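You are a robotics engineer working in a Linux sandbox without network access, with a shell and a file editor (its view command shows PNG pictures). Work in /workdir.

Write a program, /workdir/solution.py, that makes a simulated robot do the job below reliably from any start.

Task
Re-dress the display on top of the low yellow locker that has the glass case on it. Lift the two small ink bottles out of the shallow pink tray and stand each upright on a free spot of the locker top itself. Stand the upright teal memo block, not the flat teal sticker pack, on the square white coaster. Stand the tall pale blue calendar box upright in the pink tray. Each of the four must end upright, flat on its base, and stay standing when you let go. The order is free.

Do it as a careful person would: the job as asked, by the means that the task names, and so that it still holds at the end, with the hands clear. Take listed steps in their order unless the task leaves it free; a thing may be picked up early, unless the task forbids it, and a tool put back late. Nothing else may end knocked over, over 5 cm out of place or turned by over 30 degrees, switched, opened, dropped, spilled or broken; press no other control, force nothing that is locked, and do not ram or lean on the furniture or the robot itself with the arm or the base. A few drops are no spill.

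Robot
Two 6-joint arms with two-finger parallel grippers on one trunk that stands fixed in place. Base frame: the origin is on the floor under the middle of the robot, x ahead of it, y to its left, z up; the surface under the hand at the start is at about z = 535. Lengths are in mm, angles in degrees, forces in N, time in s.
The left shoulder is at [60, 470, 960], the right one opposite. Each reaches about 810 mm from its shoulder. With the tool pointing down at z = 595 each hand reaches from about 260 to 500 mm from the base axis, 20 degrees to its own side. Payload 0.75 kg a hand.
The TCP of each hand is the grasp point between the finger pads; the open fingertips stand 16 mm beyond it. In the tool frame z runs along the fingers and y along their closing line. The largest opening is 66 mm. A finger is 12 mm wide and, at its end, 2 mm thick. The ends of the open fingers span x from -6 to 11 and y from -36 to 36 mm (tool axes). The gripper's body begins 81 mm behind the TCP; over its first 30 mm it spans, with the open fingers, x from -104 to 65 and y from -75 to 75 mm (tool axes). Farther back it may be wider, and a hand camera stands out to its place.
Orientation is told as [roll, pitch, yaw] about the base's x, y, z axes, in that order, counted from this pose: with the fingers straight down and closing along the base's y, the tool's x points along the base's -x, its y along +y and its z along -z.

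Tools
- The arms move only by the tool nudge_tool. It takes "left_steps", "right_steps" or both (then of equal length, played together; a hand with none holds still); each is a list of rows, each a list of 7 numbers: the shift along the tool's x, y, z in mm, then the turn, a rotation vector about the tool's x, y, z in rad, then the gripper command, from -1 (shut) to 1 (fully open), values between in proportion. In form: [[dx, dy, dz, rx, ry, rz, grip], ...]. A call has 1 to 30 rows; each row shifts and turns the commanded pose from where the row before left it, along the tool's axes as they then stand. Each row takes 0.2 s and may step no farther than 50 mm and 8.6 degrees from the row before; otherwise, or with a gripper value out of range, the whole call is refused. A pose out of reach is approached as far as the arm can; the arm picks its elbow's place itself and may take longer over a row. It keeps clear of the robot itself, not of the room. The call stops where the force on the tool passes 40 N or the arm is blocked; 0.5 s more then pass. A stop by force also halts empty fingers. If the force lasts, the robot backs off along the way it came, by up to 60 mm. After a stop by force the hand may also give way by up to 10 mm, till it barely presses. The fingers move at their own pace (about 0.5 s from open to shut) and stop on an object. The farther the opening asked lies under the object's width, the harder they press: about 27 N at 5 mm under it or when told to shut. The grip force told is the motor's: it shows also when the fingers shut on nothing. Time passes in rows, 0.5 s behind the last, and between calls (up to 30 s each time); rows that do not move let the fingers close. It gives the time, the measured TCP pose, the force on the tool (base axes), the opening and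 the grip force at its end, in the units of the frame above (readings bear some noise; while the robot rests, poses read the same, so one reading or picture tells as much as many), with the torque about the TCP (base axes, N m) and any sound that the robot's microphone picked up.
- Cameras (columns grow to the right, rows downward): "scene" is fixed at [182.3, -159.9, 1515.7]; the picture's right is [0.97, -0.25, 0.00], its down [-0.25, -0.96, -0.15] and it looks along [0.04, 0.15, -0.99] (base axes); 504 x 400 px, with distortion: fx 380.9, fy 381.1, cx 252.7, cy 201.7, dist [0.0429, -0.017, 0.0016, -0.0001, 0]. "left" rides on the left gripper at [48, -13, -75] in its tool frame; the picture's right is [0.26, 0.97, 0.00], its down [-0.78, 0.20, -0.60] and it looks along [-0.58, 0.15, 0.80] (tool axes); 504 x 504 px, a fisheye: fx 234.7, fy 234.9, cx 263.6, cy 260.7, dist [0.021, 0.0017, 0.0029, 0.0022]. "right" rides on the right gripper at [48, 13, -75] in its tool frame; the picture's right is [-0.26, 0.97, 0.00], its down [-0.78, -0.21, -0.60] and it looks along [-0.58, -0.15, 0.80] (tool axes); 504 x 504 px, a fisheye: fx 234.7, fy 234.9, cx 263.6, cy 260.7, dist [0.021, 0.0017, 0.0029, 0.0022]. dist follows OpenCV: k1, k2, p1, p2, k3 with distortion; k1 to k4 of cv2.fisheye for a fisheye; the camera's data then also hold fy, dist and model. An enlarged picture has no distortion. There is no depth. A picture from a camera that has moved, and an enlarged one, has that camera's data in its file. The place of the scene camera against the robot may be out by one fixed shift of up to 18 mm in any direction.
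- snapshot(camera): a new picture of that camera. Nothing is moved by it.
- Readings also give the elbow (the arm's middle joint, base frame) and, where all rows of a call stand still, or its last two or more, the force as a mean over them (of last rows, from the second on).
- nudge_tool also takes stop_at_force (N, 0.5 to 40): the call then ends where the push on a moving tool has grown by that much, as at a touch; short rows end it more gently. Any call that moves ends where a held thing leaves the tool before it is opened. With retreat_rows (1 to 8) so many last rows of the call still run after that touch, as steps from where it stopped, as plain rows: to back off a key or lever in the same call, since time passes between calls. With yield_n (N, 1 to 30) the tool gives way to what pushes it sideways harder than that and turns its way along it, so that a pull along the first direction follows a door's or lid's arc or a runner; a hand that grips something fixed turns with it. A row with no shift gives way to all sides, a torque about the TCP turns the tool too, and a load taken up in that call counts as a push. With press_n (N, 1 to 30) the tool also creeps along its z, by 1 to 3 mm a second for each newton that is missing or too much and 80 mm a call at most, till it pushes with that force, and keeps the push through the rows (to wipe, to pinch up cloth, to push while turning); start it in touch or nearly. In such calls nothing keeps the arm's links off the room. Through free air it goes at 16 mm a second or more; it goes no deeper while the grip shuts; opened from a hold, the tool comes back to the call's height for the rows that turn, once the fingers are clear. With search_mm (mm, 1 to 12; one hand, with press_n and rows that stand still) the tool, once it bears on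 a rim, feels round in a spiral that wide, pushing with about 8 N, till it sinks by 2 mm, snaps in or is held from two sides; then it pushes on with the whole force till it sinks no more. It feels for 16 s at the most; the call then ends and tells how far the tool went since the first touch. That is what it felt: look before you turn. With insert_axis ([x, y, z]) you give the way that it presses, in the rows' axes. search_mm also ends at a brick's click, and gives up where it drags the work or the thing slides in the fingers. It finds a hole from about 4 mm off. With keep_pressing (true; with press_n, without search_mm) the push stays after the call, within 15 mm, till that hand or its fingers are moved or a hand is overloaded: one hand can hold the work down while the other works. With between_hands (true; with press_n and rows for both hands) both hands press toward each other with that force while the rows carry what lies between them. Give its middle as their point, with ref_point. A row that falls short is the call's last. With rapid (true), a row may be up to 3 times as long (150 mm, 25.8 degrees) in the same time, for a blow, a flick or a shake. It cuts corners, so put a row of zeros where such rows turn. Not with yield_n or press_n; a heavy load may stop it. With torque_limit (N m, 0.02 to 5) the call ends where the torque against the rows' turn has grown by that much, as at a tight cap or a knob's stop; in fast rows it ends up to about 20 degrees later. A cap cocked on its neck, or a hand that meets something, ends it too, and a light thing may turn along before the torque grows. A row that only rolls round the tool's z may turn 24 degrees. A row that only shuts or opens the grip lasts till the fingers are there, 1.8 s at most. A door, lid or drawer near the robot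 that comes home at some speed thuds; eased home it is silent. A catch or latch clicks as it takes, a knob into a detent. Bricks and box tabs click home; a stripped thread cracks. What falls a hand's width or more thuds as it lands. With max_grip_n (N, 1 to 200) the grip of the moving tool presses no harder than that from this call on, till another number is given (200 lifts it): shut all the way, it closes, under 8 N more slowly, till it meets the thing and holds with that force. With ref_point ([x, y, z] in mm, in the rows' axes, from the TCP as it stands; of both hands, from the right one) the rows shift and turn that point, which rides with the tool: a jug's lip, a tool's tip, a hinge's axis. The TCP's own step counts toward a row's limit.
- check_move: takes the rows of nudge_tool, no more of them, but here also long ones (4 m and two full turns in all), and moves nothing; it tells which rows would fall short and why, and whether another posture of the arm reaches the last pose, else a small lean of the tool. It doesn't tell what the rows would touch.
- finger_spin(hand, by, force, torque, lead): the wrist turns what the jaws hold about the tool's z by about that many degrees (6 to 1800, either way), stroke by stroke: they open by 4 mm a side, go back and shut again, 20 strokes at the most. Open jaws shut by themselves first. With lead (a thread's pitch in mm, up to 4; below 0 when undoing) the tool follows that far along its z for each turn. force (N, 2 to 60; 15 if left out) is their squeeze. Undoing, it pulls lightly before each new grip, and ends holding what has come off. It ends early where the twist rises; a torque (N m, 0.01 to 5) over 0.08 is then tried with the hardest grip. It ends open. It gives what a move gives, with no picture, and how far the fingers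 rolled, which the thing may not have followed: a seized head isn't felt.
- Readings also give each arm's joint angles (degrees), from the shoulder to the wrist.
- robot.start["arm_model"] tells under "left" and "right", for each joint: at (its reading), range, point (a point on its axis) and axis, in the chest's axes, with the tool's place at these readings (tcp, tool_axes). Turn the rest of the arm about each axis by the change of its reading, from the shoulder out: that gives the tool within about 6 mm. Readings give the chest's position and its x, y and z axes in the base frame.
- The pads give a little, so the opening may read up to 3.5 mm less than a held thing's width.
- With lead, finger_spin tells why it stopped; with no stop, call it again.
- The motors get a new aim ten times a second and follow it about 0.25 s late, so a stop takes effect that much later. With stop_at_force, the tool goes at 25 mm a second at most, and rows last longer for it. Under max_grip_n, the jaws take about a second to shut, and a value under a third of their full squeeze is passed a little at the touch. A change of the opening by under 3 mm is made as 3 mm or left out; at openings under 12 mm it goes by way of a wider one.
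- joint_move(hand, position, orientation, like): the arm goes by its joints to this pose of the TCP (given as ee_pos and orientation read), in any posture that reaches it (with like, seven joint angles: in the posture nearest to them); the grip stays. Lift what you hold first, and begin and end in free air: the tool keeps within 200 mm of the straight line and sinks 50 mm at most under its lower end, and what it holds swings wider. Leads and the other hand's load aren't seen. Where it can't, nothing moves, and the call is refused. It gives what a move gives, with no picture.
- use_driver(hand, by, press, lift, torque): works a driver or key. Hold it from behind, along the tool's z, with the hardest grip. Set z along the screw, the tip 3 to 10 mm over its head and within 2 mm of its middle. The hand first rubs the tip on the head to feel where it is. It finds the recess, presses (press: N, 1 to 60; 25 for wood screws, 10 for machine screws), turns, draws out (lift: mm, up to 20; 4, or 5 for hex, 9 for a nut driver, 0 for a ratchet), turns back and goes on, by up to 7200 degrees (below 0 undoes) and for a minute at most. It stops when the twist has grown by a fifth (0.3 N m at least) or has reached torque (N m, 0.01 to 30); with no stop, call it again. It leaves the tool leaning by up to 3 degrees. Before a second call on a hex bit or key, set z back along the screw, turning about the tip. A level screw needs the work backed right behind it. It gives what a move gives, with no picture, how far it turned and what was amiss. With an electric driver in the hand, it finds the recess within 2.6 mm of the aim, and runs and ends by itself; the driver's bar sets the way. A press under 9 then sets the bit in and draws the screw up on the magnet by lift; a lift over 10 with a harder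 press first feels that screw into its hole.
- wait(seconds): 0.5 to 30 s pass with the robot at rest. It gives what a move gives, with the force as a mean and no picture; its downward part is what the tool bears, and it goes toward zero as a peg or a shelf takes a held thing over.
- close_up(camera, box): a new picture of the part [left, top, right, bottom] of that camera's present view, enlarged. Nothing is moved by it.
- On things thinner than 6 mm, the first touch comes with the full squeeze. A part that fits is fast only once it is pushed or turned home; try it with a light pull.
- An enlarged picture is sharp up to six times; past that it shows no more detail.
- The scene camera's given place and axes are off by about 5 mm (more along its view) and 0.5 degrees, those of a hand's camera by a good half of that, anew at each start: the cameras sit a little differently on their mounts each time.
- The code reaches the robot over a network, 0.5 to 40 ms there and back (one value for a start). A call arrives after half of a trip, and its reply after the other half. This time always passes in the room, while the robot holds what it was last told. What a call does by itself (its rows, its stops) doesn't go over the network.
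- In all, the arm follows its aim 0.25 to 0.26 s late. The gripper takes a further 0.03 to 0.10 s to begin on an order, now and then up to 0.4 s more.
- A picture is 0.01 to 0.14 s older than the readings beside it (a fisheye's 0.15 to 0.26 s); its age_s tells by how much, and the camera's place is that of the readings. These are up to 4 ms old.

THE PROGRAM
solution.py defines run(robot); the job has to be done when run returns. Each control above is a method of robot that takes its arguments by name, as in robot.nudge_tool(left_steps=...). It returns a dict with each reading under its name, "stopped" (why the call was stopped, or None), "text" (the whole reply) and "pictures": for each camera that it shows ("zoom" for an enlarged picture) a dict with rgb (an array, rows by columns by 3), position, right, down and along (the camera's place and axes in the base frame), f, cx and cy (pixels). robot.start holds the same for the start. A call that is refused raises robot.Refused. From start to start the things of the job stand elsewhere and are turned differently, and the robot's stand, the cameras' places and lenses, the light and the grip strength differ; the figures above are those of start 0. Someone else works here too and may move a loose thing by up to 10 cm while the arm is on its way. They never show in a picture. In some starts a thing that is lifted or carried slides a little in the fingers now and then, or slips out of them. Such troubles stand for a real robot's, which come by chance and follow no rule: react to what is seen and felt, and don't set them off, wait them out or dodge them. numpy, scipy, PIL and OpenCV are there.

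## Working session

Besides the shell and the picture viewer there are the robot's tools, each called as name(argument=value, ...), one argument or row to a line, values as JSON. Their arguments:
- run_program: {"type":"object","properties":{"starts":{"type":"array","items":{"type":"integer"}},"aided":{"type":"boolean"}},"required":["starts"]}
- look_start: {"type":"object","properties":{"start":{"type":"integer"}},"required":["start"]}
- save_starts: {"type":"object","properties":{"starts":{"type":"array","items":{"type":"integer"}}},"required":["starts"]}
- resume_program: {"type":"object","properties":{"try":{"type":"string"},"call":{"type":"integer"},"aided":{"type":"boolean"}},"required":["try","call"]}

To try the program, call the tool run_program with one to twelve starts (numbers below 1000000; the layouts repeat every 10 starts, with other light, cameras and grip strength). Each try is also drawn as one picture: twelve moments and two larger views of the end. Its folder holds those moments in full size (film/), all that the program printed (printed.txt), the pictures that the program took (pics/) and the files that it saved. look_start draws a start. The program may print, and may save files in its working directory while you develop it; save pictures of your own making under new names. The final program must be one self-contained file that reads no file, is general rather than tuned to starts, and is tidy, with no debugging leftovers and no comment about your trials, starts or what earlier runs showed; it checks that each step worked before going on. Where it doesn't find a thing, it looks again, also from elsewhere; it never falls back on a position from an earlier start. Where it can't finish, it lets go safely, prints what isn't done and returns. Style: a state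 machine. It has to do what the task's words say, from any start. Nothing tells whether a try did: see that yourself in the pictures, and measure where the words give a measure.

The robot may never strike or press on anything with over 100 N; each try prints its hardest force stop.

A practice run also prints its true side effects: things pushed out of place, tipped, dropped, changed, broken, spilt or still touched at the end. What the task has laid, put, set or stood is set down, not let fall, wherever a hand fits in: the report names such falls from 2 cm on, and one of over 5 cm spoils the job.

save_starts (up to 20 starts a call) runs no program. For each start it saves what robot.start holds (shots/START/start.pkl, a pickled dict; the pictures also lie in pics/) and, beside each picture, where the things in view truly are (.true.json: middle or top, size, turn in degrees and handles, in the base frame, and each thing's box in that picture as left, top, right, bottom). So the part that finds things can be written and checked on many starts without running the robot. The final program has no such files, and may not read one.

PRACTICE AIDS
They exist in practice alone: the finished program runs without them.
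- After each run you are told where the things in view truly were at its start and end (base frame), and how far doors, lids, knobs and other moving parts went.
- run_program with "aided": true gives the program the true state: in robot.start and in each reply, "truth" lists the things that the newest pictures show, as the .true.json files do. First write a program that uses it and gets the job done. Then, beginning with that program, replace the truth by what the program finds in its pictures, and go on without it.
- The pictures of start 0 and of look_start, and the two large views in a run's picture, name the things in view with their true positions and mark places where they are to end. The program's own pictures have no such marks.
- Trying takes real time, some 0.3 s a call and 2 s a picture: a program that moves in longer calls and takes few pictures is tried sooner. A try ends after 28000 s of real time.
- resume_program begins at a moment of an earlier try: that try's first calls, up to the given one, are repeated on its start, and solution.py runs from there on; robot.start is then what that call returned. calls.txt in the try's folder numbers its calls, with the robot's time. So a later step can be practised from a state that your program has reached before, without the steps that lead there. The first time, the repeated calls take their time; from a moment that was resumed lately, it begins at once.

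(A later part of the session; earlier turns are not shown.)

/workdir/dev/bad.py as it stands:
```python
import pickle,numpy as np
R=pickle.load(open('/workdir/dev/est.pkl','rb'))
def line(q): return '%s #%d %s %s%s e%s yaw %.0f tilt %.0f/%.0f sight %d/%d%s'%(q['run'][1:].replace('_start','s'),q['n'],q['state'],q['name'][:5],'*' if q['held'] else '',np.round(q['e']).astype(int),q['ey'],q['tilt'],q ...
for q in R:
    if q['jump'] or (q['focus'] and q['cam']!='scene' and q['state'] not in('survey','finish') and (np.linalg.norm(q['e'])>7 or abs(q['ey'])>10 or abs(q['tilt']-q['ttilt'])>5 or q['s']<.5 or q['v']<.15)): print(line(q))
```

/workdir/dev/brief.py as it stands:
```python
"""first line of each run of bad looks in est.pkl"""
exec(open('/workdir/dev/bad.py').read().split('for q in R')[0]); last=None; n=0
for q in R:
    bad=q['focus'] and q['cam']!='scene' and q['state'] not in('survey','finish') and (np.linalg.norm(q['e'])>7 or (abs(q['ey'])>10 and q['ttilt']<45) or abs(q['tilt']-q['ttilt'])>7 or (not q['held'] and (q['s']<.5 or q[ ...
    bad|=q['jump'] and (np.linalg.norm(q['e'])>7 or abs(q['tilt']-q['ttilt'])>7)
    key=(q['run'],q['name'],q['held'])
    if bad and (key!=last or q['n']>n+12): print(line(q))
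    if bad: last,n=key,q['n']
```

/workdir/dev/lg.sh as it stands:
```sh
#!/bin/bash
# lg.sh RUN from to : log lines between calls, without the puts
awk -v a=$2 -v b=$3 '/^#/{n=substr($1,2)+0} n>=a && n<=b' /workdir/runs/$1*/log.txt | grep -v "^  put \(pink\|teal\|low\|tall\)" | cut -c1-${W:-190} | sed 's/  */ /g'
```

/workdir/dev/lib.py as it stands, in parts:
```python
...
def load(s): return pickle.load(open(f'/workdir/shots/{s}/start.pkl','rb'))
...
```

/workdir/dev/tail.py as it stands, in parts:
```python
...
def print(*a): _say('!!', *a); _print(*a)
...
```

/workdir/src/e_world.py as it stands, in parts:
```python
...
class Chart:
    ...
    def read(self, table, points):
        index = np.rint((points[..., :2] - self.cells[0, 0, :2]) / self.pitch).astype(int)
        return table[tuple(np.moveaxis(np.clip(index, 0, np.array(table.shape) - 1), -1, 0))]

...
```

View /workdir/view/o.png

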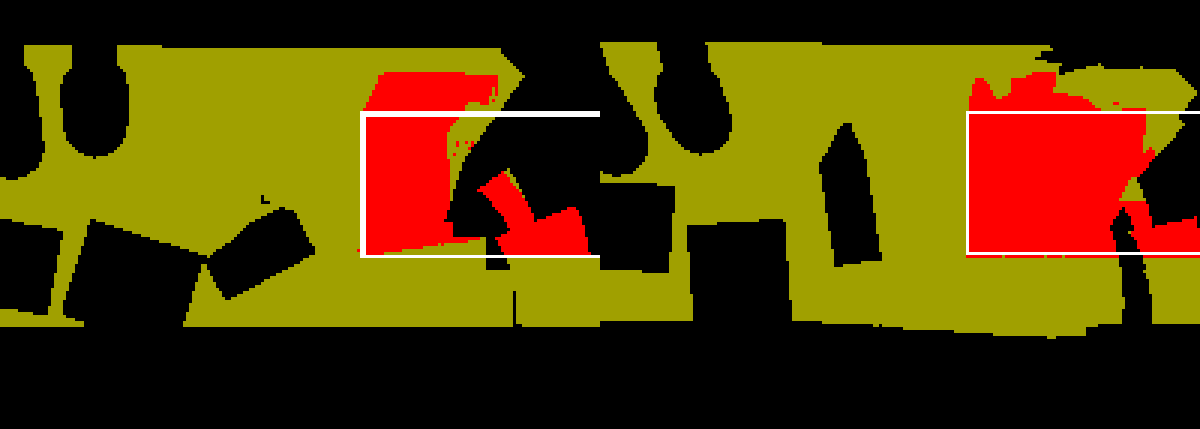

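```bash
cd /workdir && dev/lg.sh 018_start52 268 300 | cut -c1-200 | grep -v 'cost 1000' | head -50; cat > /tmp/d.py <<'E'
exec(open('/workdir/dev/env.py').read())
D=pickle.load(open('/workdir/runs/018_start52/log.pkl','rb'))
for i,(n,k,r) in enumerate(D['log'],1):
    if 280<=i<=296 and n!='snapshot': print(i,r['right_ee_pos'],r['right_joint angles'],r['stopped'] and 'STOP')
print([(j['at'],j['range']) for j in D['start']['arm_model']['right']['joints']] if 'joints' in D['start']['arm_model']['right'] else D['start']['arm_model']['right'])
import json
print([x for x in json.load(open(glob.glob('/workdir/shots/2/pics/*scene.true.json')[0])) if 'case' in x['name']])
E
python3 /tmp/d.py 2>&1 | cut -c1-900
```

```text
#268 look r 4.2s [ 3.4 -10.4 -1.4 -0.8 0.2 2.9] loc 86/16 tra 100/12 cal 68/44 bla 71/92
#269 move r 11 [ 333.7 -526.6 597.2] err [-0.8 -3.5 -1.9 0. 0. 0.2] F [-4.2 1.2 10.6] w 65.9
#270 move r 2 [ 333.7 -526.6 597.2] err [ 0.5 0.9 0.9 -0.3 -0.1 -0.1] F [ 2.4 -4.9 -14.1] w 65.5
#271 move r 2 [ 333.7 -526.6 597.2] err [-0.7 1.5 -0.8 -0.2 -0. 0. ] F [-2.5 3.2 9.1] w 65.9
#272 move r 2 [ 333.7 -526.6 597.2] err [ 0. -0.5 0.1 0.3 -0.1 0.4] F [-4.2 3.5 -3.2] w 65.5
 put black-capped bottle [ 346.5 -481.2 552.3] yaw -16 up 0.00 
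#273 look r 4.2s [ 2.9 -7.8 -0.4 -0.7 0.3 3.2] loc 40/11 cal 61/26 bla 73/97
#274 move r 2 [ 333.5 -526.6 597.2] err [ 1.2 -2.1 -1. -0.3 -0.4 -0.1] F [ 2.2 -1.6 3.3] w 65.9
#275 move r 2 [ 333.5 -526.6 597.2] err [ 0.1 -0.8 0.7 -0. 0.5 -0.5] F [ 3.3 -4.4 -13. ] w 65.9
#276 move r 2 [ 333.5 -526.6 597.2] err [-1.5 1.2 -0.1 0.2 0.4 -0.1] F [-0.2 0.5 4.7] w 65.9
#277 move r 2 [ 333.5 -526.6 597.2] err [ 0.7 0.6 -0. 0. -0.5 0.2] F [-1.9 0.8 1.2] w 65.9
 put black-capped bottle [ 346.4 -481.3 552.3] yaw -16 up 0.00 
#278 look r 4.1s [ 2.9 -7.6 -0. -0.8 0.4 3.3] loc 45/11 cal 61/26 bla 71/100
#279 move r 2 [ 333.5 -526.7 597.2] err [-0.6 -1.6 0.1 0. -0.2 0.2] F [-1.9 1.6 6.6] w 65.9
#280 move r 2 [ 333.5 -526.7 597.2] err [-0.4 -0.3 -0. 0.1 0.5 -0.3] F [-1. -0.6 3.3] w 65.9
 put black-capped bottle [ 346.4 -481.3 552.3] yaw -16 up 0.00 
#281 look r 4.2s [ 3. -7.7 0.2 -0.8 0.4 3.3] loc 45/11 cal 66/24 bla 76/100
!! approach: the right arm stopped: stopped in row 10 (right hand): the force on the tool passed its limit at 40 N (the readings are from after the stop); the commanded pose is now the measu
== recover
== back_off
#284 move r 11 [ 334.1 -555.4 632.3] err [-0.2 1.1 -0.4 0.2 0.2 -0.4] F [ 4.9 -2.3 -13.7] w 65.9
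 put black-capped bottle [ 346.4 -481.1 552.3] yaw -16 up 0.00 
#286 look r 4.2s [ 3.2 -8.7 0.3 -1.1 0.4 3.2] loc 82/12 cal 64/34 bla 67/95
== survey
 route 0.0s cost 0 [ 335. -553. 850.] [ 300. -450. 850.]
#288 move r 38 [ 300. -450. 850.] err [-1.8 -3.5 0. -0.3 0.1 -0.1] F [10.9 0.8 -3.4] w 65.9
#289 look s 0.2s [-0.7 -0. 8.2 0.5 0.2 -0.1] loc 79/70 tra 83/100 coa 100/100 mem 72/100 cal 100/100 whi 82/80 bla 89/88 tea 100/100 pin 96/100 tal 100/83 low 100/77
== choose
pick black-capped bottle 1.4s cost 68.2 right at [ 346.7 -481.5 552.3] tool z [0.2, 0.46, -0.86] q [-26.1 12.5 110.5 104.5 32. 157.4]
== approach
 route 4.6s cost 18 [ 296. -440. 810.] [ 312. -446. 774.] [ 327. -465. 733.] [ 333. -495. 685.] [ 324. -539. 632.]
#292 move r 73 [ 324.2 -539. 631.8] err [-0. 3.1 -2. 0.3 0.4 0.1] F [-3.8 3.9 8.3] w 65.9
 put black-capped bottle [ 346.7 -481.2 552.4] yaw -16 up 0.00 
#293 look r 4.7s [ 1.2 -10. -0. -0.9 -0.1 2.8] loc 55/30 mem 91/30 cal 93/64 bla 64/88 tal 100/30 low 100/13
== choose
pick white-capped bottle 1.4s cost 45.2 right at [346.5 -45.7 538.7] tool z [0.08, 0.5, -0.86] q [ 51.2 10.2 75.5 100.1 15. -116.4]
== approach
!! approach: there is no clear way for the right hand
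== recover
== back_off
!! back_off: the wrist cannot turn that way
== recover
== back_off
!! back_off: the wrist cannot turn that way
== recover
== back_off
!! back_off: the wrist cannot turn that way
== recover
== back_off
!! back_off: the wrist cannot turn that way
280 [330.1, -519.2, 597.2] [-35.1, 60.3, 0.0, 121.2, 75.8, 36.5, -1.8] None
282 [346.8, -504.1, 567.1] [-31.0, 66.2, 0.0, 117.1, 85.9, 36.5, -12.0] STOP
283 [346.7, -504.1, 567.2] [-31.0, 66.2, 0.0, 117.2, 85.9, 36.5, -12.0] None
284 [330.7, -546.1, 631.8] [-39.9, 53.5, 0.0, 123.4, 68.7, 38.2, -1.1] None
285 [330.6, -546.0, 632.0] [-39.9, 53.5, 0.0, 123.4, 68.7, 38.2, -1.1] None
287 [294.9, -464.2, 846.5] [-2.5, -1.6, 0.0, 138.0, 5.9, 50.6, 17.7] None
288 [286.7, -443.9, 845.4] [5.9, -6.6, 0.0, 143.6, 1.1, 43.3, 8.0] None
290 [301.5, -434.6, 768.9] [-9.6, 16.6, 0.0, 141.3, 39.6, 36.2, 72.6] None
291 [327.2, -484.9, 680.9] [-26.4, 40.6, 0.0, 135.8, 77.1, 32.8, 132.6] None
292 [320.6, -526.7, 629.4] [-34.9, 51.5, 0.0, 130.5, 84.9, 30.9, 169.7] None
294 [321.4, -527.5, 629.0] [-35.0, 51.7, 0.0, 130.3, 84.9, 31.0, 169.8] None
295 [321.4, -527.5, 629.0] [-35.0, 51.7, 0.0, 130.2, 84.9, 31.0, 169.8] None
296 [321.4, -527.5, 628.9] [-35.0, 51.7, 0.0, 130.2, 84.9, 31.0, 169.8] None
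{'at': [40.79, 23.09, 0.0, 107.89, -0.07, 49.95, 40.67], 'range': [[-175.0, 175.0], [-104.0, 70.0], [0.0, 0.0], [2.0, 178.0], [-175.0, 175.0], [-105.0, 126.0], [-175.0, 175.0]], 'point': [[60.0, -470.0, -48.0], [60.0, -470.0, 0.0], [60.0, -470.0, 0.0], [190.5, -357.4, 252.6], [304.9, -258.7, 121.5], [362.0, -209.4, 55.9], [360.8, -210.6, -48.8]], 'axis': [[0.0, 0.0, 1.0], [-0.6533, 0.7571, 0.0], [0.0, 0.0, 0.0], [-0.6533, 0.7571, 0.0], [0.5716, 0.4932, -0.6557], [-0.6539, 0.7566, -0.001], [-0.0116, -0.0113, -0.9999]], 'slides': [False, False, False, False, False, False, False], 'tcp': [359.8, -211.6, -143.8], 'tool_axes': [[-0.9999, -0.0021, 0.0108], [-0.0022, 0.9999, -0.0112], [-0.0108, -0.0113, -0.9999]]}
Traceback (most recent call last):
  File "/tmp/d.py", line 7, in <module>
    print([x for x in json.load(open(glob.glob('/workdir/shots/2/pics/*scene.true.json')[0])) if 'case' in x['name']])
                                                                                                           ~^^^^^^^^
TypeError: string indices must be integers, not 'str'
```

```bash
cd /workdir && python3 - <<'E'
import pickle
D=pickle.load(open('/workdir/runs/018_start53/log.pkl','rb'))
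for x in D['log'][1][2]['truth']:
    if 'case' in x['name']: print(x)
E
python3 dev/brief.py | head -20; SZ=520 COLS=3 python3 dev/show.py 018_start53 225 229 2@330,130,174
```

```text
{'name': 'glass display case lid', 'centre': [459.0, -580.0, 633.0], 'handles': [[356.0, -580.0, 633.0]], 'moves': 'turns', 'axis': [0.0, 1.0, 0.0], 'pivot': [555.0, -580.0, 632.0], 'now': -0.0, 'shut_open': [0.0, 100.0]}
{'name': 'glass display case', 'centre': [460.0, -580.0, 582.0], 'size': [400.0, 190.0, 95.0], 'yaw': -90.0, 'tilt': 0, 'foot_top_z': [535.0, 630.0]}
12s28 #237 carry white e[-8  2  0] yaw -17 tilt 0/0 sight 80/46 JUMP
12s30 #23 carry memo  e[-12   6   0] yaw 22 tilt 0/0 sight 85/35 JUMP
12s39 #55 release memo  e[-19  12   0] yaw 50 tilt 0/0 sight 82/42 JUMP
12s5 #64 back_off black e[0 2 0] yaw -0 tilt 0/0 sight 44/42
16s51 #138 carry white* e[ 2 -1  4] yaw 3 tilt 25/5 sight 75/38
11s10 #166 back_off memo  e[-69   9  35] yaw -0 tilt 1/90 sight 13/95 JUMP
11s15 #62 carry black* e[ 1 -7 18] yaw 13 tilt 11/1 sight 47/40
11s17 #145 approach memo  e[5 5 0] yaw -1 tilt 0/0 sight 100/86
11s17 #154 lift memo * e[6 6 2] yaw -1 tilt 1/0 sight 100/50
11s9 #68 lift black* e[  2  -3 -11] yaw -1 tilt 3/0 sight 100/4Traceback (most recent call last):
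  File "/workdir/dev/show.py", line 10, in <module>
    v=View(r['pictures'][k['camera']]); v.pose=r['belief']['view']
                         ~^^^^^^^^^^
KeyError: 'camera'
```

View /workdir/view/o.png

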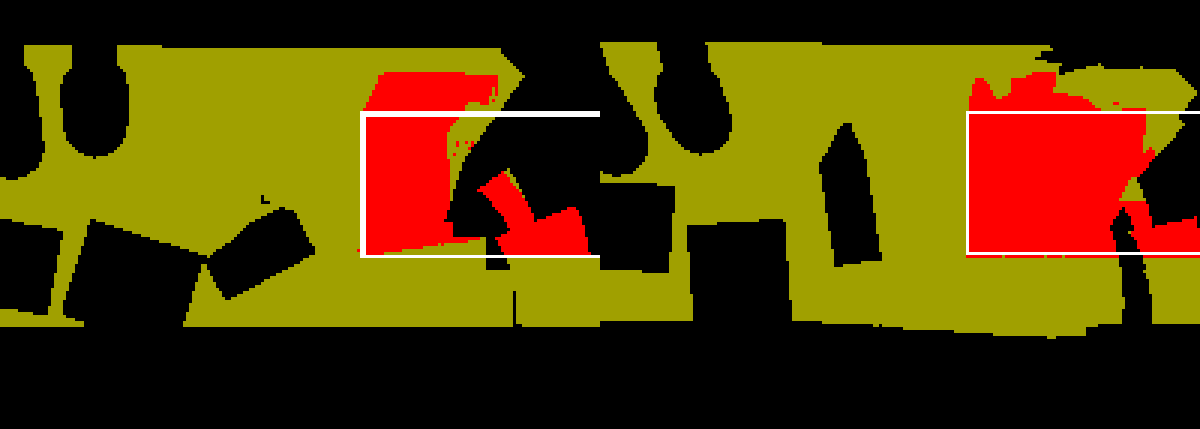

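```bash
cd /workdir && cat > /tmp/d.py <<'E'
import re,glob,numpy as np
rows=[]
for f in sorted(glob.glob('/workdir/runs/01[12368]_*/log.txt')):
    prev=None
    for l in open(f):
        m=re.match(r'#(\d+)  move (\w) (\d+) \[(.*?)\] err \[(.*?)\]',l)
        if not m:
            if not l.startswith('  route'): prev=None
            continue
        e=np.array(m[5].split(),float); e=np.linalg.norm(e*[1,1,1,.87,.87,.87])
        if prev and prev[0]==m[4]: rows.append((f.split('/')[-2],int(m[1]),prev[1],e))
        prev=(m[4],e)
a=np.array([r[2:] for r in rows]); print(len(a),np.percentile(a[:,1],[50,90,99,100]))
for r in rows:
    if r[3]>3.5 and r[3]>.6*r[2]: print(r[0],r[1],'%.1f %.1f'%r[2:])
E
python3 /tmp/d.py | head -50
```

```text
1818 [1.34822365 2.75780107 6.94258505 9.97165036]
011_start10 23 4.4 3.6
011_start10 85 4.9 5.4
011_start10 86 5.4 4.4
011_start12 120 2.2 3.6
011_start9 159 10.6 10.0
011_start9 160 10.0 9.5
011_start9 161 9.5 8.5
011_start9 164 7.9 6.9
011_start9 165 6.9 6.7
011_start9 166 6.7 6.7
011_start9 169 6.9 6.9
011_start9 170 6.9 7.0
011_start9 171 7.0 6.7
011_start9 174 6.6 6.6
011_start9 175 6.6 6.2
011_start9 176 6.2 6.1
012_start10 66 2.7 4.0
012_start15 112 4.6 4.1
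012_start30 65 2.0 3.7
012_start31 96 1.3 4.3
012_start31 97 4.3 4.3
012_start31 102 3.4 3.9
012_start31 160 2.8 3.6
012_start31 191 1.9 4.6
012_start31 196 1.6 4.1
012_start33 166 5.5 3.6
012_start36 140 1.5 4.5
013_start40 78 3.1 3.9
013_start40 156 3.3 3.8
013_start41 109 1.6 4.3
013_start42 129 2.9 4.6
013_start44 113 4.7 3.8
013_start44 114 3.8 3.5
013_start49 71 3.2 3.6
016_start50 99 3.7 3.8
016_start51 63 3.8 3.5
016_start51 64 3.5 3.7
016_start51 65 3.7 3.9
016_start51 74 2.4 3.9
016_start51 92 2.1 4.4
016_start59 213 10.6 9.9
016_start59 214 9.9 9.1
016_start59 215 9.1 8.7
016_start59 218 8.4 7.3
016_start59 219 7.3 7.2
016_start59 220 7.2 7.2
016_start59 223 7.0 6.9
016_start59 224 6.9 6.9
016_start59 225 6.9 6.9
```

```bash
cd /workdir && dev/lg.sh 016_start59 204 232 | cut -c1-190 | head -48; python3 - <<'E'
import pickle
D=pickle.load(open('/workdir/runs/016_start59/log.pkl','rb'))
for i,(n,k,r) in enumerate(D['log'],1):
    if 210<=i<=220 and n!='snapshot': print(i,r['left_ee_pos'],r['left_joint angles'],r['stopped'])
import glob
for f in glob.glob('/workdir/runs/016_start59/calls.txt'): print(''.join(open(f).readlines()[211:216])[:1200])
E
```

```text
#204 move r 26 [ 300. -450. 850.] err [-0.4 3.1 3. 1. -0.5 0.2] F [ 8.4 2.6 -6.9] w 65.8
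== approach
 route 0.0s cost 0 [514. 182. 852.] [514. 182. 736.]
#206 move l 43 [513.6 181.6 736.2] err [-2.7 4.1 -9.7 0.9 0.8 0.2] F [-8.9 7.2 5.8] w 66.0
#207 look l 0.2s [-12.6 -21.4 7.6 -1. -1.7 -2.9] loc 91/24 tra 100/52 coa 100/100 mem 80/100 cal 100/48 tea 100/42 pin 57/73 tal 100/33
#208 move l 12 [532.1 183.1 661. ] err [-1.5 -2.3 -0.4 -0.1 0.1 -0.4] F [-16.4 9.9 7.6] w 66.0
#209 move l 2 [532.1 183.1 661. ] err [ 0.8 0.9 0.1 0. -0.1 0.3] F [ 0.2 -0.6 2.3] w 66.0
#210 move l 2 [532.1 183.1 661. ] err [-0.6 0.5 -0.6 -0.1 0.1 0. ] F [12.5 -7.5 -5.2] w 66.0
 put memo block [542.9 184.7 535.1] yaw 28 up 1.00 
#211 look l 0.6s [-12. -21.1 7. -1.1 -2. -3.1] loc 86/16 tra 89/58 coa 100/100 mem 77/100 cal 78/38 tea 100/38 pin 61/50 tal 100/38
#212 move l 8 [542.8 184.8 614.2] err [-6.1 -0.6 8.6 -0.2 0. 0.1] F [-16. 8.3 10. ] w 66.0
#213 move l 3 [542.8 184.8 614.2] err [-5.1 -0.3 8.5 -0.3 -0.2 0.1] F [-9.7 5.5 7.3] w 66.0
#214 move l 3 [542.8 184.8 614.2] err [-4.8 1. 7.7 -0.3 -0.2 0.2] F [-11.4 5.8 9.1] w 66.0
#215 move l 3 [542.8 184.8 614.2] err [-4.8 1. 7.2 -0.3 -0.2 0.2] F [-9.9 5.1 8. ] w 66.0
 put memo block [543.1 184.6 535.1] yaw 28 up 1.00 
#216 look l 0.5s [-12. -21.1 6.9 -1.1 -2. -3.2] loc 81/14 tra 92/58 coa 94/100 mem 75/100 cal 70/20 tea 77/34 pin 85/26 tal 100/22
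#217 move l 3 [543.1 184.8 614.1] err [-4.7 1.1 6.9 -0.3 -0.2 0.2] F [-10.3 5.7 7.9] w 66.0
#218 move l 3 [543.1 184.8 614.1] err [-3. 0.7 6.6 -0.7 -0.8 -0.2] F [ 6.1 -4.1 2.1] w 66.0
#219 move l 2 [543.1 184.8 614.1] err [-3.1 0.8 6.4 -0.7 -0.8 -0.2] F [ 2.7 -1.7 2.5] w 66.0
#220 move l 2 [543.1 184.8 614.1] err [-5.5 2.5 3.8 -0.5 -0.6 -0.3] F [-4. 1.5 4.2] w 66.0
 put memo block [543.2 184.8 535.1] yaw 28 up 1.00 
#221 look l 0.5s [-11.5 -21.5 7.3 -1.2 -2. -3.1] loc 84/14 tra 92/54 coa 100/100 mem 75/100 cal 100/16 tea 80/38 pin 100/23 tal 85/19
#222 move l 2 [543.2 185. 614.1] err [-5.1 2.2 4.2 -0.7 -0.5 -0.3] F [-11.6 6.2 7.2] w 66.0
#223 move l 2 [543.2 185. 614.1] err [-5. 2.2 4.1 -0.7 -0.5 -0.3] F [-11. 6.6 5.7] w 66.0
#224 move l 2 [543.2 185. 614.1] err [-5. 2.2 4.1 -0.7 -0.5 -0.3] F [-10. 5. 5.4] w 66.0
#225 move l 2 [543.2 185. 614.1] err [-5. 2.2 4.1 -0.7 -0.5 -0.3] F [-8.7 5.4 5.7] w 66.0
 put memo block [543.4 184.6 535.1] yaw 28 up 1.00 
#226 look l 0.5s [-11.5 -21.2 7. -1.1 -2. -3.2] loc 84/14 tra 96/54 coa 100/100 mem 72/100 cal 100/16 tea 100/38 pin 100/23 tal 100/16
#227 move l 2 [543.4 184.8 614.1] err [-5.2 2.8 3.7 -0.5 -0.5 -0.3] F [-8.9 4.8 5.6] w 66.0
#228 move l 2 [543.4 184.8 614.1] err [-5.2 2.8 3.7 -0.5 -0.5 -0.3] F [-7. 4. 4.3] w 66.0
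#229 move l 2 [543.4 184.8 614.1] err [-5.2 2.9 3.5 -0.5 -0.5 -0.3] F [-6.4 4. 3.8] w 66.0
#230 move l 2 [543.4 184.8 614.1] err [-5.2 2.9 3.5 -0.5 -0.5 -0.3] F [-7.3 3.3 3.6] w 66.0
 put memo block [543.5 184.6 535.1] yaw 28 up 1.00 
#231 look l 0.5s [-11.4 -21.2 6.9 -1.1 -2. -3.2] loc 81/14 tra 96/54 coa 100/100 mem 72/100 cal 87/16 tea 100/38 pin 100/23 tal 100/16
!! approach: the fingers could not be set round the memo block
== recover
== back_off
210 [543.4, 205.4, 652.8] [31.8, 63.6, 0.0, 66.0, -12.4, 44.1, -108.8] None
212 [548.6, 205.5, 615.8] [31.4, 70.0, 0.0, 60.4, -12.4, 43.1, -108.9] None
213 [549.6, 205.8, 615.6] [31.4, 70.1, 0.0, 60.4, -12.5, 43.0, -108.9] None
214 [549.9, 207.1, 614.8] [31.2, 70.2, 0.0, 60.4, -12.5, 42.9, -109.0] None
215 [549.9, 207.1, 614.3] [31.2, 70.3, 0.0, 60.3, -12.5, 42.8, -109.0] None
217 [550.4, 207.0, 614.1] [31.2, 70.3, 0.0, 60.3, -12.5, 42.8, -109.0] None
218 [552.1, 206.6, 613.8] [31.1, 70.3, 0.0, 60.5, -12.5, 41.8, -109.4] None
219 [552.0, 206.7, 613.6] [31.1, 70.3, 0.0, 60.5, -12.5, 41.8, -109.4] None
220 [549.6, 208.4, 611.0] [31.1, 70.3, 0.0, 61.0, -12.6, 41.6, -109.4] None
212 371.4 s nudge_tool
213 372.4 s nudge_tool
214 373.3 s nudge_tool
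215 374.2 s nudge_tool
216 374.2 s snapshot
```

```bash
cd /workdir && for a in "018_start57 line_up" "018_start58 approach" "018_start59 lift:.the.memo" "018_start52 approach:.the.fingers"; do set -- $a; echo "--- $1"; grep -v route runs/$1/log.txt | grep -m1 -B11 "!! $2" | cut -c1-175; done
```

```text
--- 018_start57
#258 look r 1.0s [ 10.4 -30.8  -4.5   2.3   1.5  -9. ] loc 76/14 coa 100/31 cal 100/60 whi 0/42 bla 94/40 low 100/11 hold [-27.2  -0.2  73.4  -0.3 161.9   1.7]
#259  move r 2 [ 471.3 -214.5  635.6] err [-2.6 -1.  -0.1 -0.4  0.2 -0.3] F [-4.  -4.4 -3.8] w 44.4
#260  move r 2 [ 471.3 -214.5  635.6] err [ 1.7  3.6  1.6  0.6 -0.3  0.2] F [-9.7 -7.6  5.5] w 44.4
#261  move r 2 [ 471.3 -214.5  635.6] err [ 2.1  0.3  0.9  0.1 -0.2  0.1] F [1.8 1.4 0.8] w 44.4
#262  move r 2 [ 471.3 -214.5  635.6] err [-0.  -0.9  0.3 -0.   0.1 -0.1] F [2.1 1.2 1.1] w 44.4
#263 look r 1.0s [ 10.5 -30.7  -4.5   2.3   1.6  -9. ] loc 76/14 coa 100/31 cal 100/60 whi 0/45 bla 94/40 low 100/11 hold [-27.2  -0.2  73.4  -0.3 161.9   1.8]
#264  move r 2 [ 471.4 -214.5  635.6] err [-3.2  0.  -0.9 -0.3  0.2  0.2] F [ 6.5  4.9 -9.3] w 44.4
#265  move r 2 [ 471.4 -214.5  635.6] err [-0.8 -1.3 -0.2 -0.   0.1 -0.2] F [-4.4 -2.4 -2.5] w 44.4
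#266  move r 2 [ 471.4 -214.5  635.6] err [ 1.4 -0.2  0.8  0.1 -0.3 -0.2] F [-7.1 -8.3  6.4] w 44.4
#267  move r 2 [ 471.4 -214.5  635.6] err [ 1.3  2.6  1.2  0.2 -0.2  0.2] F [-7.7 -9.1  6.7] w 44.4
#268 look r 1.0s [ 10.5 -30.6  -4.4   2.3   1.6  -8.9] loc 76/14 tra 100/10 coa 100/28 cal 100/60 whi 0/42 bla 93/35 low 100/13 hold [-27.1  -0.4  73.4  -0.2 162.    1.9]
!! line_up: the calendar box could not be lined up over the tray
--- 018_start58
== approach
#66  move r 32 [ 316.1 -240.3  658.8] err [ 2.8 -4.  -1.6 -1.2 -0.1  0.2] F [-6.9 -8.3  9.9] w 65.9
#67 look r 1.8s [ 6.8  4.9  1.5 -0.2  1.8 -4.2] loc 46/14 tra 100/28 cal 84/38 whi 83/88
#68  move r 11 [ 317.9 -285.7  596.7] err [ 1.4  1.5 -1.   0.1 -0.1 -0.3] F [-1.1  0.   6.6] w 65.9
#69  move r 2 [ 317.9 -285.7  596.7] err [ 1.3  0.5 -0.6  0.4 -0.2 -0.4] F [  5.8   8.2 -14.4] w 65.9
#70  move r 2 [ 317.9 -285.7  596.7] err [ 0.6 -0.  -0.   0.2 -0.1  0.3] F [  6.8   6.4 -15.5] w 65.9
  put white-capped bottle [ 348. -384.  535.] yaw 56 up 1.00 
  put white-capped bottle [ 348. -381.  535.] yaw -28 up 1.00 
  put white-capped bottle [ 362.1 -497.3  552. ] yaw -172 up 0.00 
  put white-capped bottle [ 366.7 -381.5  556. ] yaw 92 up 0.00 
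#71 look r 7.9s [ 8.3  4.1  2.1 -0.6  1.2 -4.3] loc 68/10 cal 100/16 whi 87/29
!! approach: the fingers could not be set round the white-capped bottle
--- 018_start59
#243 look l 0.2s [-16.9 -20.4   7.3  -0.5  -1.4  -2.9] mem 100/100 tea 88/34 pin 53/57
== take
  put memo block [544.8 180.8 535.4] yaw 27 up 1.00 
#245 look l 0.2s [-16.8 -20.3   7.4  -0.5  -1.4  -2.9] mem 100/77 tea 88/34 pin 53/57 hold [  25.7    4.2   77.6   -1.3 -161.1    7. ]
== lift
#246  move l 5 [543.1 185.3 646.6] err [-3.2  2.2 -5.  -0.   0.6 -0.1] F [ 17.  -10.7 -15.4] w 30.1
#247  move l 2 [543.1 185.3 646.6] err [ 1.3 -0.4  0.9  0.1 -0.1  0.1] F [ 3.5 -0.9 -9.6] w 30.6
#248  move l 2 [543.1 185.3 646.6] err [ 1.6 -0.9  2.8  0.  -0.2 -0.1] F [ 16.   -9.9 -11.2] w 29.4
#249  move l 2 [543.1 185.3 646.6] err [ 1.1 -0.   2.7 -0.3 -0.4 -0.2] F [10.1 -6.4  5.3] w 29.4
  put memo block [557.6 167.2 539.3] yaw 26 up 0.98 
#250 look l 1.0s [-16.5 -20.2   7.7  -0.4  -1.5  -2.8] mem 80/77 tea 100/38 pin 55/69 hold [  33.7   -0.8  106.8    2.9 -164.     0.3]
!! lift: the memo block does not sit in the fingers as it did
--- 018_start52
#63  move r 2 [ 313.7 -109.3  616.7] err [-2.6 -2.1  0.  -0.3  0.2 -0.5] F [ 3.7  5.7 -9.2] w 65.5
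#64  move r 2 [ 313.7 -109.3  616.7] err [ 0.2 -0.5 -0.9  0.1  0.   0.3] F [-4.7 -8.3  9.6] w 65.5
#65 look r 1.7s [ 6.9  2.4  1.9 -0.5 -0.5  3.2] tra 97/80 coa 92/36 cal 85/40 whi 86/35 bla 80/47 tea 53/50 tal 100/11
#66  move r 8 [ 327.9 -114.2  571. ] err [-2.9  1.6  0.1  0.2 -0.1  0. ] F [-4.9 -7.6 10.3] w 65.5
#67  move r 2 [ 327.9 -114.2  571. ] err [ 0.5  1.1 -0.6  0.2 -0.1 -0. ] F [-5.  -9.3 10. ] w 65.5
#68  move r 2 [ 327.9 -114.2  571. ] err [-0.3 -1.4 -0.1 -0.3  0.5 -0.3] F [  2.3   5.1 -11.9] w 65.5
#69  move r 2 [ 327.9 -114.2  571. ] err [ 0.6 -0.3  0.5 -0.1 -0.3  0.3] F [  5.7  10.4 -13.1] w 65.5
  put black-capped bottle [ 328.1 -114.2  539. ] yaw 161 up 1.00 
  put black-capped bottle [ 330. -117.  539.] yaw 168 up 1.00 
  put black-capped bottle [ 330. -114.  539.] yaw -116 up 1.00 
#70 look r 5.1s [ 6.7  2.2  2.  -0.4 -0.3  3.3] tra 96/67 coa 100/28 cal 85/28 bla 100/35
!! approach: the fingers could not be set round the black-capped bottle
```

```bash
cd /workdir && ls && wc -l src/*.py && cat src/a_geometry.py src/b_things.py
```

```text
dev
pics
runs
shots
solution.py
src
start0
view
  198 src/a_geometry.py
  126 src/b_things.py
  218 src/c_view.py
  181 src/d_arm.py
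  419 src/e_world.py
  257 src/f_plan.py
  374 src/g_job.py
 1773 total
"""Re-dress the display on the yellow locker.

The arms read their own pose only roughly, so every picture is matched against
the outlines of the known things: one filter keeps the poses of the things and
the errors of the cameras. A state machine then moves one thing at a time and
looks again after every step. Lengths are in mm, angles in rad.
"""
import itertools

import cv2
import numpy as np
from scipy.spatial import ConvexHull
from scipy.spatial.transform import Rotation

TOP = 535.0  # height of the locker top
DEG = np.pi / 180
TOOL_DOWN = np.diag([-1.0, 1.0, -1.0, 1.0])
HANDS = ("left", "right")
BARRED = 1000.0  # the cost of what cannot be done


# ------------------------------------------------------------------ geometry

def frame(shift=(0, 0, 0), turn=(0, 0, 0)):
    """Poses (..., 4, 4) from shifts and rotation vectors."""
    shift, turn = np.broadcast_arrays(np.asarray(shift, float), np.asarray(turn, float))
    pose = np.zeros(shift.shape[:-1] + (4, 4))
    rotation = Rotation.from_rotvec(turn.reshape(-1, 3).copy()).as_matrix()
    pose[..., :3, :3] = rotation.reshape(shift.shape + (3,))
    pose[..., :3, 3] = shift
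    pose[..., 3, 3] = 1
    return pose


def vec(x, y, z):
    return np.stack(np.broadcast_arrays(x, y, z), -1).astype(float)


def flat(x, y, z, yaw):
    """Level poses."""
    return frame(vec(x, y, z), vec(0, 0, yaw))


def heading(pose):
    return np.arctan2(pose[1, 0], pose[0, 0])


def grid(*axes):
    """All combinations of the given values, one flat array for each."""
    return [a.ravel() for a in np.meshgrid(*axes, indexing="ij")]


def unit(v):
    return v / (np.linalg.norm(v, axis=-1, keepdims=True) + 1e-12)


def ramp(x, zero, one):
    return np.clip((x - zero) / (one - zero), 0, 1)


def closeness(gap, wanted):
    """A cost that grows as a gap shrinks below the wanted one, and bars a touch."""
    return 8 * ramp(gap, wanted, 0) ** 2 + 40 * ramp(gap, wanted / 2, 0) ** 2 + BARRED * (gap < 2) * (1.1 - gap / 20)


def turned(pose, vectors):
    return vectors @ np.swapaxes(pose[..., :3, :3], -1, -2)


def placed(pose, points):
    return turned(pose, points) + pose[..., None, :3, 3]


def inverse(pose):
    back = np.zeros_like(pose)
    back[..., :3, :3] = np.swapaxes(pose[..., :3, :3], -1, -2)
    back[..., :3, 3] = -(back[..., :3, :3] @ pose[..., :3, 3:])[..., 0]
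    back[..., 3, 3] = 1
    return back


def nudged(pose, step):
    """The pose shifted by step[:3] and turned about its own origin by step[3:] (base axes)."""
    step = np.asarray(step, float)
    new = frame(turn=step[..., 3:]) @ pose
    new[..., :3, 3] = pose[..., :3, 3] + step[..., :3]
    return new


def difference(start, end):
    """The step that nudged() needs to get from start to end."""
    rotation = end[..., :3, :3] @ np.swapaxes(start[..., :3, :3], -1, -2)
    turn = Rotation.from_matrix(rotation.reshape(-1, 3, 3)).as_rotvec().reshape(rotation.shape[:-1])
    return np.concatenate([end[..., :3, 3] - start[..., :3, 3], turn], -1)


def leverage(pose, points, directions):
    """How far each part of such a step moves these points along these directions."""
    return np.c_[directions, np.cross(points - pose[:3, 3], directions)]


def offset(start, end):
    """How far apart two poses are; a degree counts about as much as a millimetre."""
    return np.linalg.norm(difference(start, end) * (1, 1, 1, 50, 50, 50), axis=-1)


def unlike(poses, apart):
    """The numbers of the poses that are this far apart from all that were taken before them."""
    taken, left = [], np.arange(len(poses))
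    while len(left):
        taken.append(left[0])
        left = left[offset(poses[left[0]], poses[left]) > apart]
    return taken


def between(start, end, spin, shares):
    """Poses along the straight line from start to end that turn by spin about the vertical."""
    rest = difference(start, nudged(end, (0, 0, 0, 0, 0, -spin)))
    return nudged(nudged(start, shares[:, None] * rest), shares[:, None] * (0, 0, 0, 0, 0, spin))


def raised(pose, height):
    return frame(vec(0, 0, height)) @ pose


def block(x, y, z):
    """Corners of a box; each argument is a (low, high) pair or a centred size."""
    spans = [(-s / 2, s / 2) if np.isscalar(s) else s for s in (x, y, z)]
    return np.array(list(itertools.product(*spans)), float)


def drum(radius, low, high):
    angle, z = grid(np.arange(12) * 30 * DEG, [low, high])
    return vec(radius * np.cos(angle), radius * np.sin(angle), z)


class Solid:
    """A convex piece. One with a colour shows in pictures; one without is clear glass or robot."""

    def __init__(self, corners, colour=None, pitch=11.0, keep=None, roughness=0.4):
        hull = ConvexHull(corners)
        self.corners, self.colour, self.pitch, self.roughness = corners, colour, pitch, roughness
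        self.centre = corners.mean(0)
        self.radius = np.linalg.norm(corners - self.centre, axis=1).max()
        self.planes = np.unique(hull.equations.round(5) + 0.0, axis=0)
        points, tangents, faces = [], [], []
        for i, others in enumerate(hull.neighbors):
            for j in others[others > i]:
                normals = hull.equations[[i, j], :3]
                a, b = corners[np.intersect1d(hull.simplices[i], hull.simplices[j])]
                if normals[0] @ normals[1] > 0.9999 or (keep and not keep(a, b)):
                    continue
                count = max(1, round(np.linalg.norm(b - a) / pitch))
                points += [a + (b - a) * (k + 0.5) / count for k in range(count)]
                tangents += [unit(b - a)] * count
                faces += [normals] * count
        self.points, self.tangents, self.faces = map(np.array, (points, tangents, faces))
        self.skin = np.vstack([corners, self.points])

    def outline(self, pose, eye):
        """Edge points, their outward directions as seen from eye, and which lie on the silhouette."""
        points = placed(pose, self.points)
        sight = points - eye
        first, second = (turned(pose, self.faces[:, k]) for k in (0, 1))
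        rim = ((first * sight).sum(-1) < 0) != ((second * sight).sum(-1) < 0)
        outward = unit(np.cross(turned(pose, self.tangents), sight))
        outward *= np.sign((outward * (first + second)).sum(-1, keepdims=True))
        return points, outward, rim

    def distance(self, pose, points):
        """Distance of points from the piece, negative inside (a lower bound off its edges)."""
        local = placed(inverse(pose), points)
        return (local @ self.planes[:, :3].T + self.planes[:, 3]).max(-1)

    def hides(self, pose, eye, points, grow=0.0):
        """Which points cannot be seen from eye for this piece."""
        back = inverse(pose)
        start, end = (placed(back, p) @ self.planes[:, :3].T + self.planes[:, 3] - grow
                      for p in (eye[None], points))
        share = start / (start - end + 1e-12)
        enter = np.where(start > 0, np.where(end < 0, share, 2), 0).max(-1)
        leave = np.where((start <= 0) & (end > 0), share, 1).min(-1)
        return enter < leave


class Glossy(Solid):
    """A dark box under glass. A face that mirrors the ground looks like it, but for its border."""

    def outline(self, pose, eye):
        points = placed(pose, self.points)
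        sight, ray = points - eye, unit(placed(pose, self.centre[None]) - eye)
        normals = np.array([turned(pose, self.faces[:, k]) for k in (0, 1)])
        front, facing = (normals * sight).sum(-1) < 0, -(normals * ray).sum(-1)
        dark = front & ((facing > 0.75) | (ray[..., 2] + 2 * facing * normals[..., 2] > -0.3))
        face, other = np.where(dark[0, ..., None], normals, normals[::-1])
        outward = unit(np.cross(turned(pose, self.tangents), sight))
        outward *= np.sign((outward * other).sum(-1, keepdims=True))
        return points - 3 * face * front.all(0)[..., None], outward, dark[0] != dark[1]

# -------------------------------------------------------------------- things

class Thing:
    """A known shape (origin in the middle of its base) and where it is believed to be."""

    def __init__(self, name, solids, size=None, period=180, hard=None):
        self.name, self.solids, self.size = name, solids, size
        self.hard = hard or solids  # what can be bumped into
        self.period = period * DEG  # it looks the same after this turn
        self.furniture = name == "locker"
        self.shown = [s for s in solids if s.colour]
        self.skin = np.vstack([s.skin for s in solids])
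        self.pose = None
        self.known = False  # found, and not missed since
        self.handled = False  # it may have been knocked over
        self.dropped = False  # it fell, and has not been set down since
        self.hold = None  # its pose in the tool frame while it is held
        self.sure_hold = None  # the last such pose that was beyond doubt
        self.grain = None  # the edges in the last picture that showed how it is held
        self.steady = False  # the last picture showed it unmoved in the fingers
        self.visible = 0.0  # share of its outline that the last picture could show
        self.sighting = 0.0  # share of that which the picture confirmed
        self.small = self.shown[-1].radius < 30

    @property
    def middle(self):
        return placed(self.pose, self.solids[0].centre[None])[0]

    @property
    def bottom(self):
        return placed(self.pose, self.skin)[:, 2].min()

    @property
    def top(self):
        return placed(self.pose, self.skin)[:, 2].max()

    @property
    def upright(self):
        return self.pose[2, 2] > np.cos(10 * DEG)

    @property
    def in_sight(self):
        """Whether the last picture showed it where it is believed to be."""
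        return self.visible >= 0.15 and self.sighting >= 0.5

    @property
    def beyond_doubt(self):
        return self.visible >= 0.25 and self.sighting >= 0.8

    @property
    def evidence(self):
        """How strongly the last picture spoke for its pose (or against it, below zero)."""
        return self.visible * (self.sighting - 0.5)

    def fits(self, opening):
        """Whether fingers this far apart can be holding it."""
        return min(abs(opening + 1.5 - width) for width in self.size) < 4

    def tilted(self, turns):
        """Its poses on a level surface when it is turned about its middle like this."""
        ways = frame(turn=np.multiply(turns, DEG)) @ frame(-vec(0, 0, self.size[2] / 2))
        return raised(ways, -placed(ways, self.skin)[..., 2].min(-1))

    def rests(self):
        """The ways in which it may be found, the upright one first."""
        return self.tilted([(0, 0, 0), (90, 0, 0), (0, 90, 0)]) if self.handled else np.eye(4)[None]

    def stances(self):
        """The ways to set it down. A bottle that hangs askew rocks upright from an edge, or is laid on its side."""
        axis = np.cross(self.pose[2, :3], (0, 0, 1))
        axis = np.sign(axis) * (np.arange(3) == np.argmax(np.abs(axis)))
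        askew = self.small and self.pose[2, 2] < np.cos(25 * DEG)
        return self.tilted(np.outer([0, 12, 24, 90] if askew else [0], axis))


def carton(name, size, colour, movable=False, period=180):
    solid = Solid(block(size[0], size[1], (0, size[2])), colour)
    return Thing(name, [solid], size if movable else None, period)


def tray(length, width, height, wall):
    rims = [block(length, sorted((side * width / 2, side * (width / 2 - wall))), (0, height)) for side in (-1, 1)]
    rims += [block(sorted((side * length / 2, side * (length / 2 - wall))), width, (0, height)) for side in (-1, 1)]
    hard = [Solid(corners) for corners in (block(length, width, (0, wall)), *rims)]
    return Thing("tray", [Solid(block(length, width, (0, height)), "pink")], hard=hard)


def bottle(name, cap_colour):
    """Clear glass, the ink in it, and the cap."""
    solids = [Solid(block(42, 34, (0, 38))),
              Glossy(block(35.5, 27.5, (4, 32)), "not ground", 5, roughness=0.8),
              Solid(drum(13, 42, 56), cap_colour, 7)]
    return Thing(name, solids, (42, 34, 56), hard=solids[::2])


def bookmark_glass(name, height, lean, middle, colour):
    strips = placed(frame(middle, (0, lean * DEG, 0)), block(7, 36, 200))
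    return Thing(name, [Solid(drum(34, 0, height)), Solid(strips, colour, 14, roughness=2)], period=1)


LOCKER_DEPTH = 400.0


def make_things():
    def long_top_edge(a, b):
        return a[2] == b[2] == 0 and a[0] == b[0]

    locker = Solid(block(LOCKER_DEPTH, 1100, (-400, 0)), "yellow", 20, long_top_edge)
    wall = Solid(block((LOCKER_DEPTH / 2 + 22, 400), 1800, (0, 900)), pitch=2000)
    shelf = Solid(block((151, 312), 322, (110, 750)), "shelf blue", 25, lambda a, b: min(a[2], b[2]) < 750, 3)
    margin = Solid(block((151, 312), 440, (110, 750)), pitch=25)
    return [
        Thing("locker", [locker, shelf, margin, wall]),
        tray(139.4, 109.4, 13.4, 4),
        carton("coaster", (95, 95, 4), "white", period=90),
        carton("memo block", (85, 30, 100), "teal", True),
        carton("calendar box", (120, 45, 110), "pale blue", True),
        bottle("white-capped bottle", "white"),
        bottle("black-capped bottle", "dark"),
        carton("teal sticker pack", (55, 75, 8), "mint"),
        carton("pink sticker pack", (55, 75, 8), "salmon"),
        bookmark_glass("tall glass", 130, 15, (13, 0, 105), "cream"),
        bookmark_glass("low glass", 75, 28, (31, 0, 98), "pale blue"),
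    ]
```

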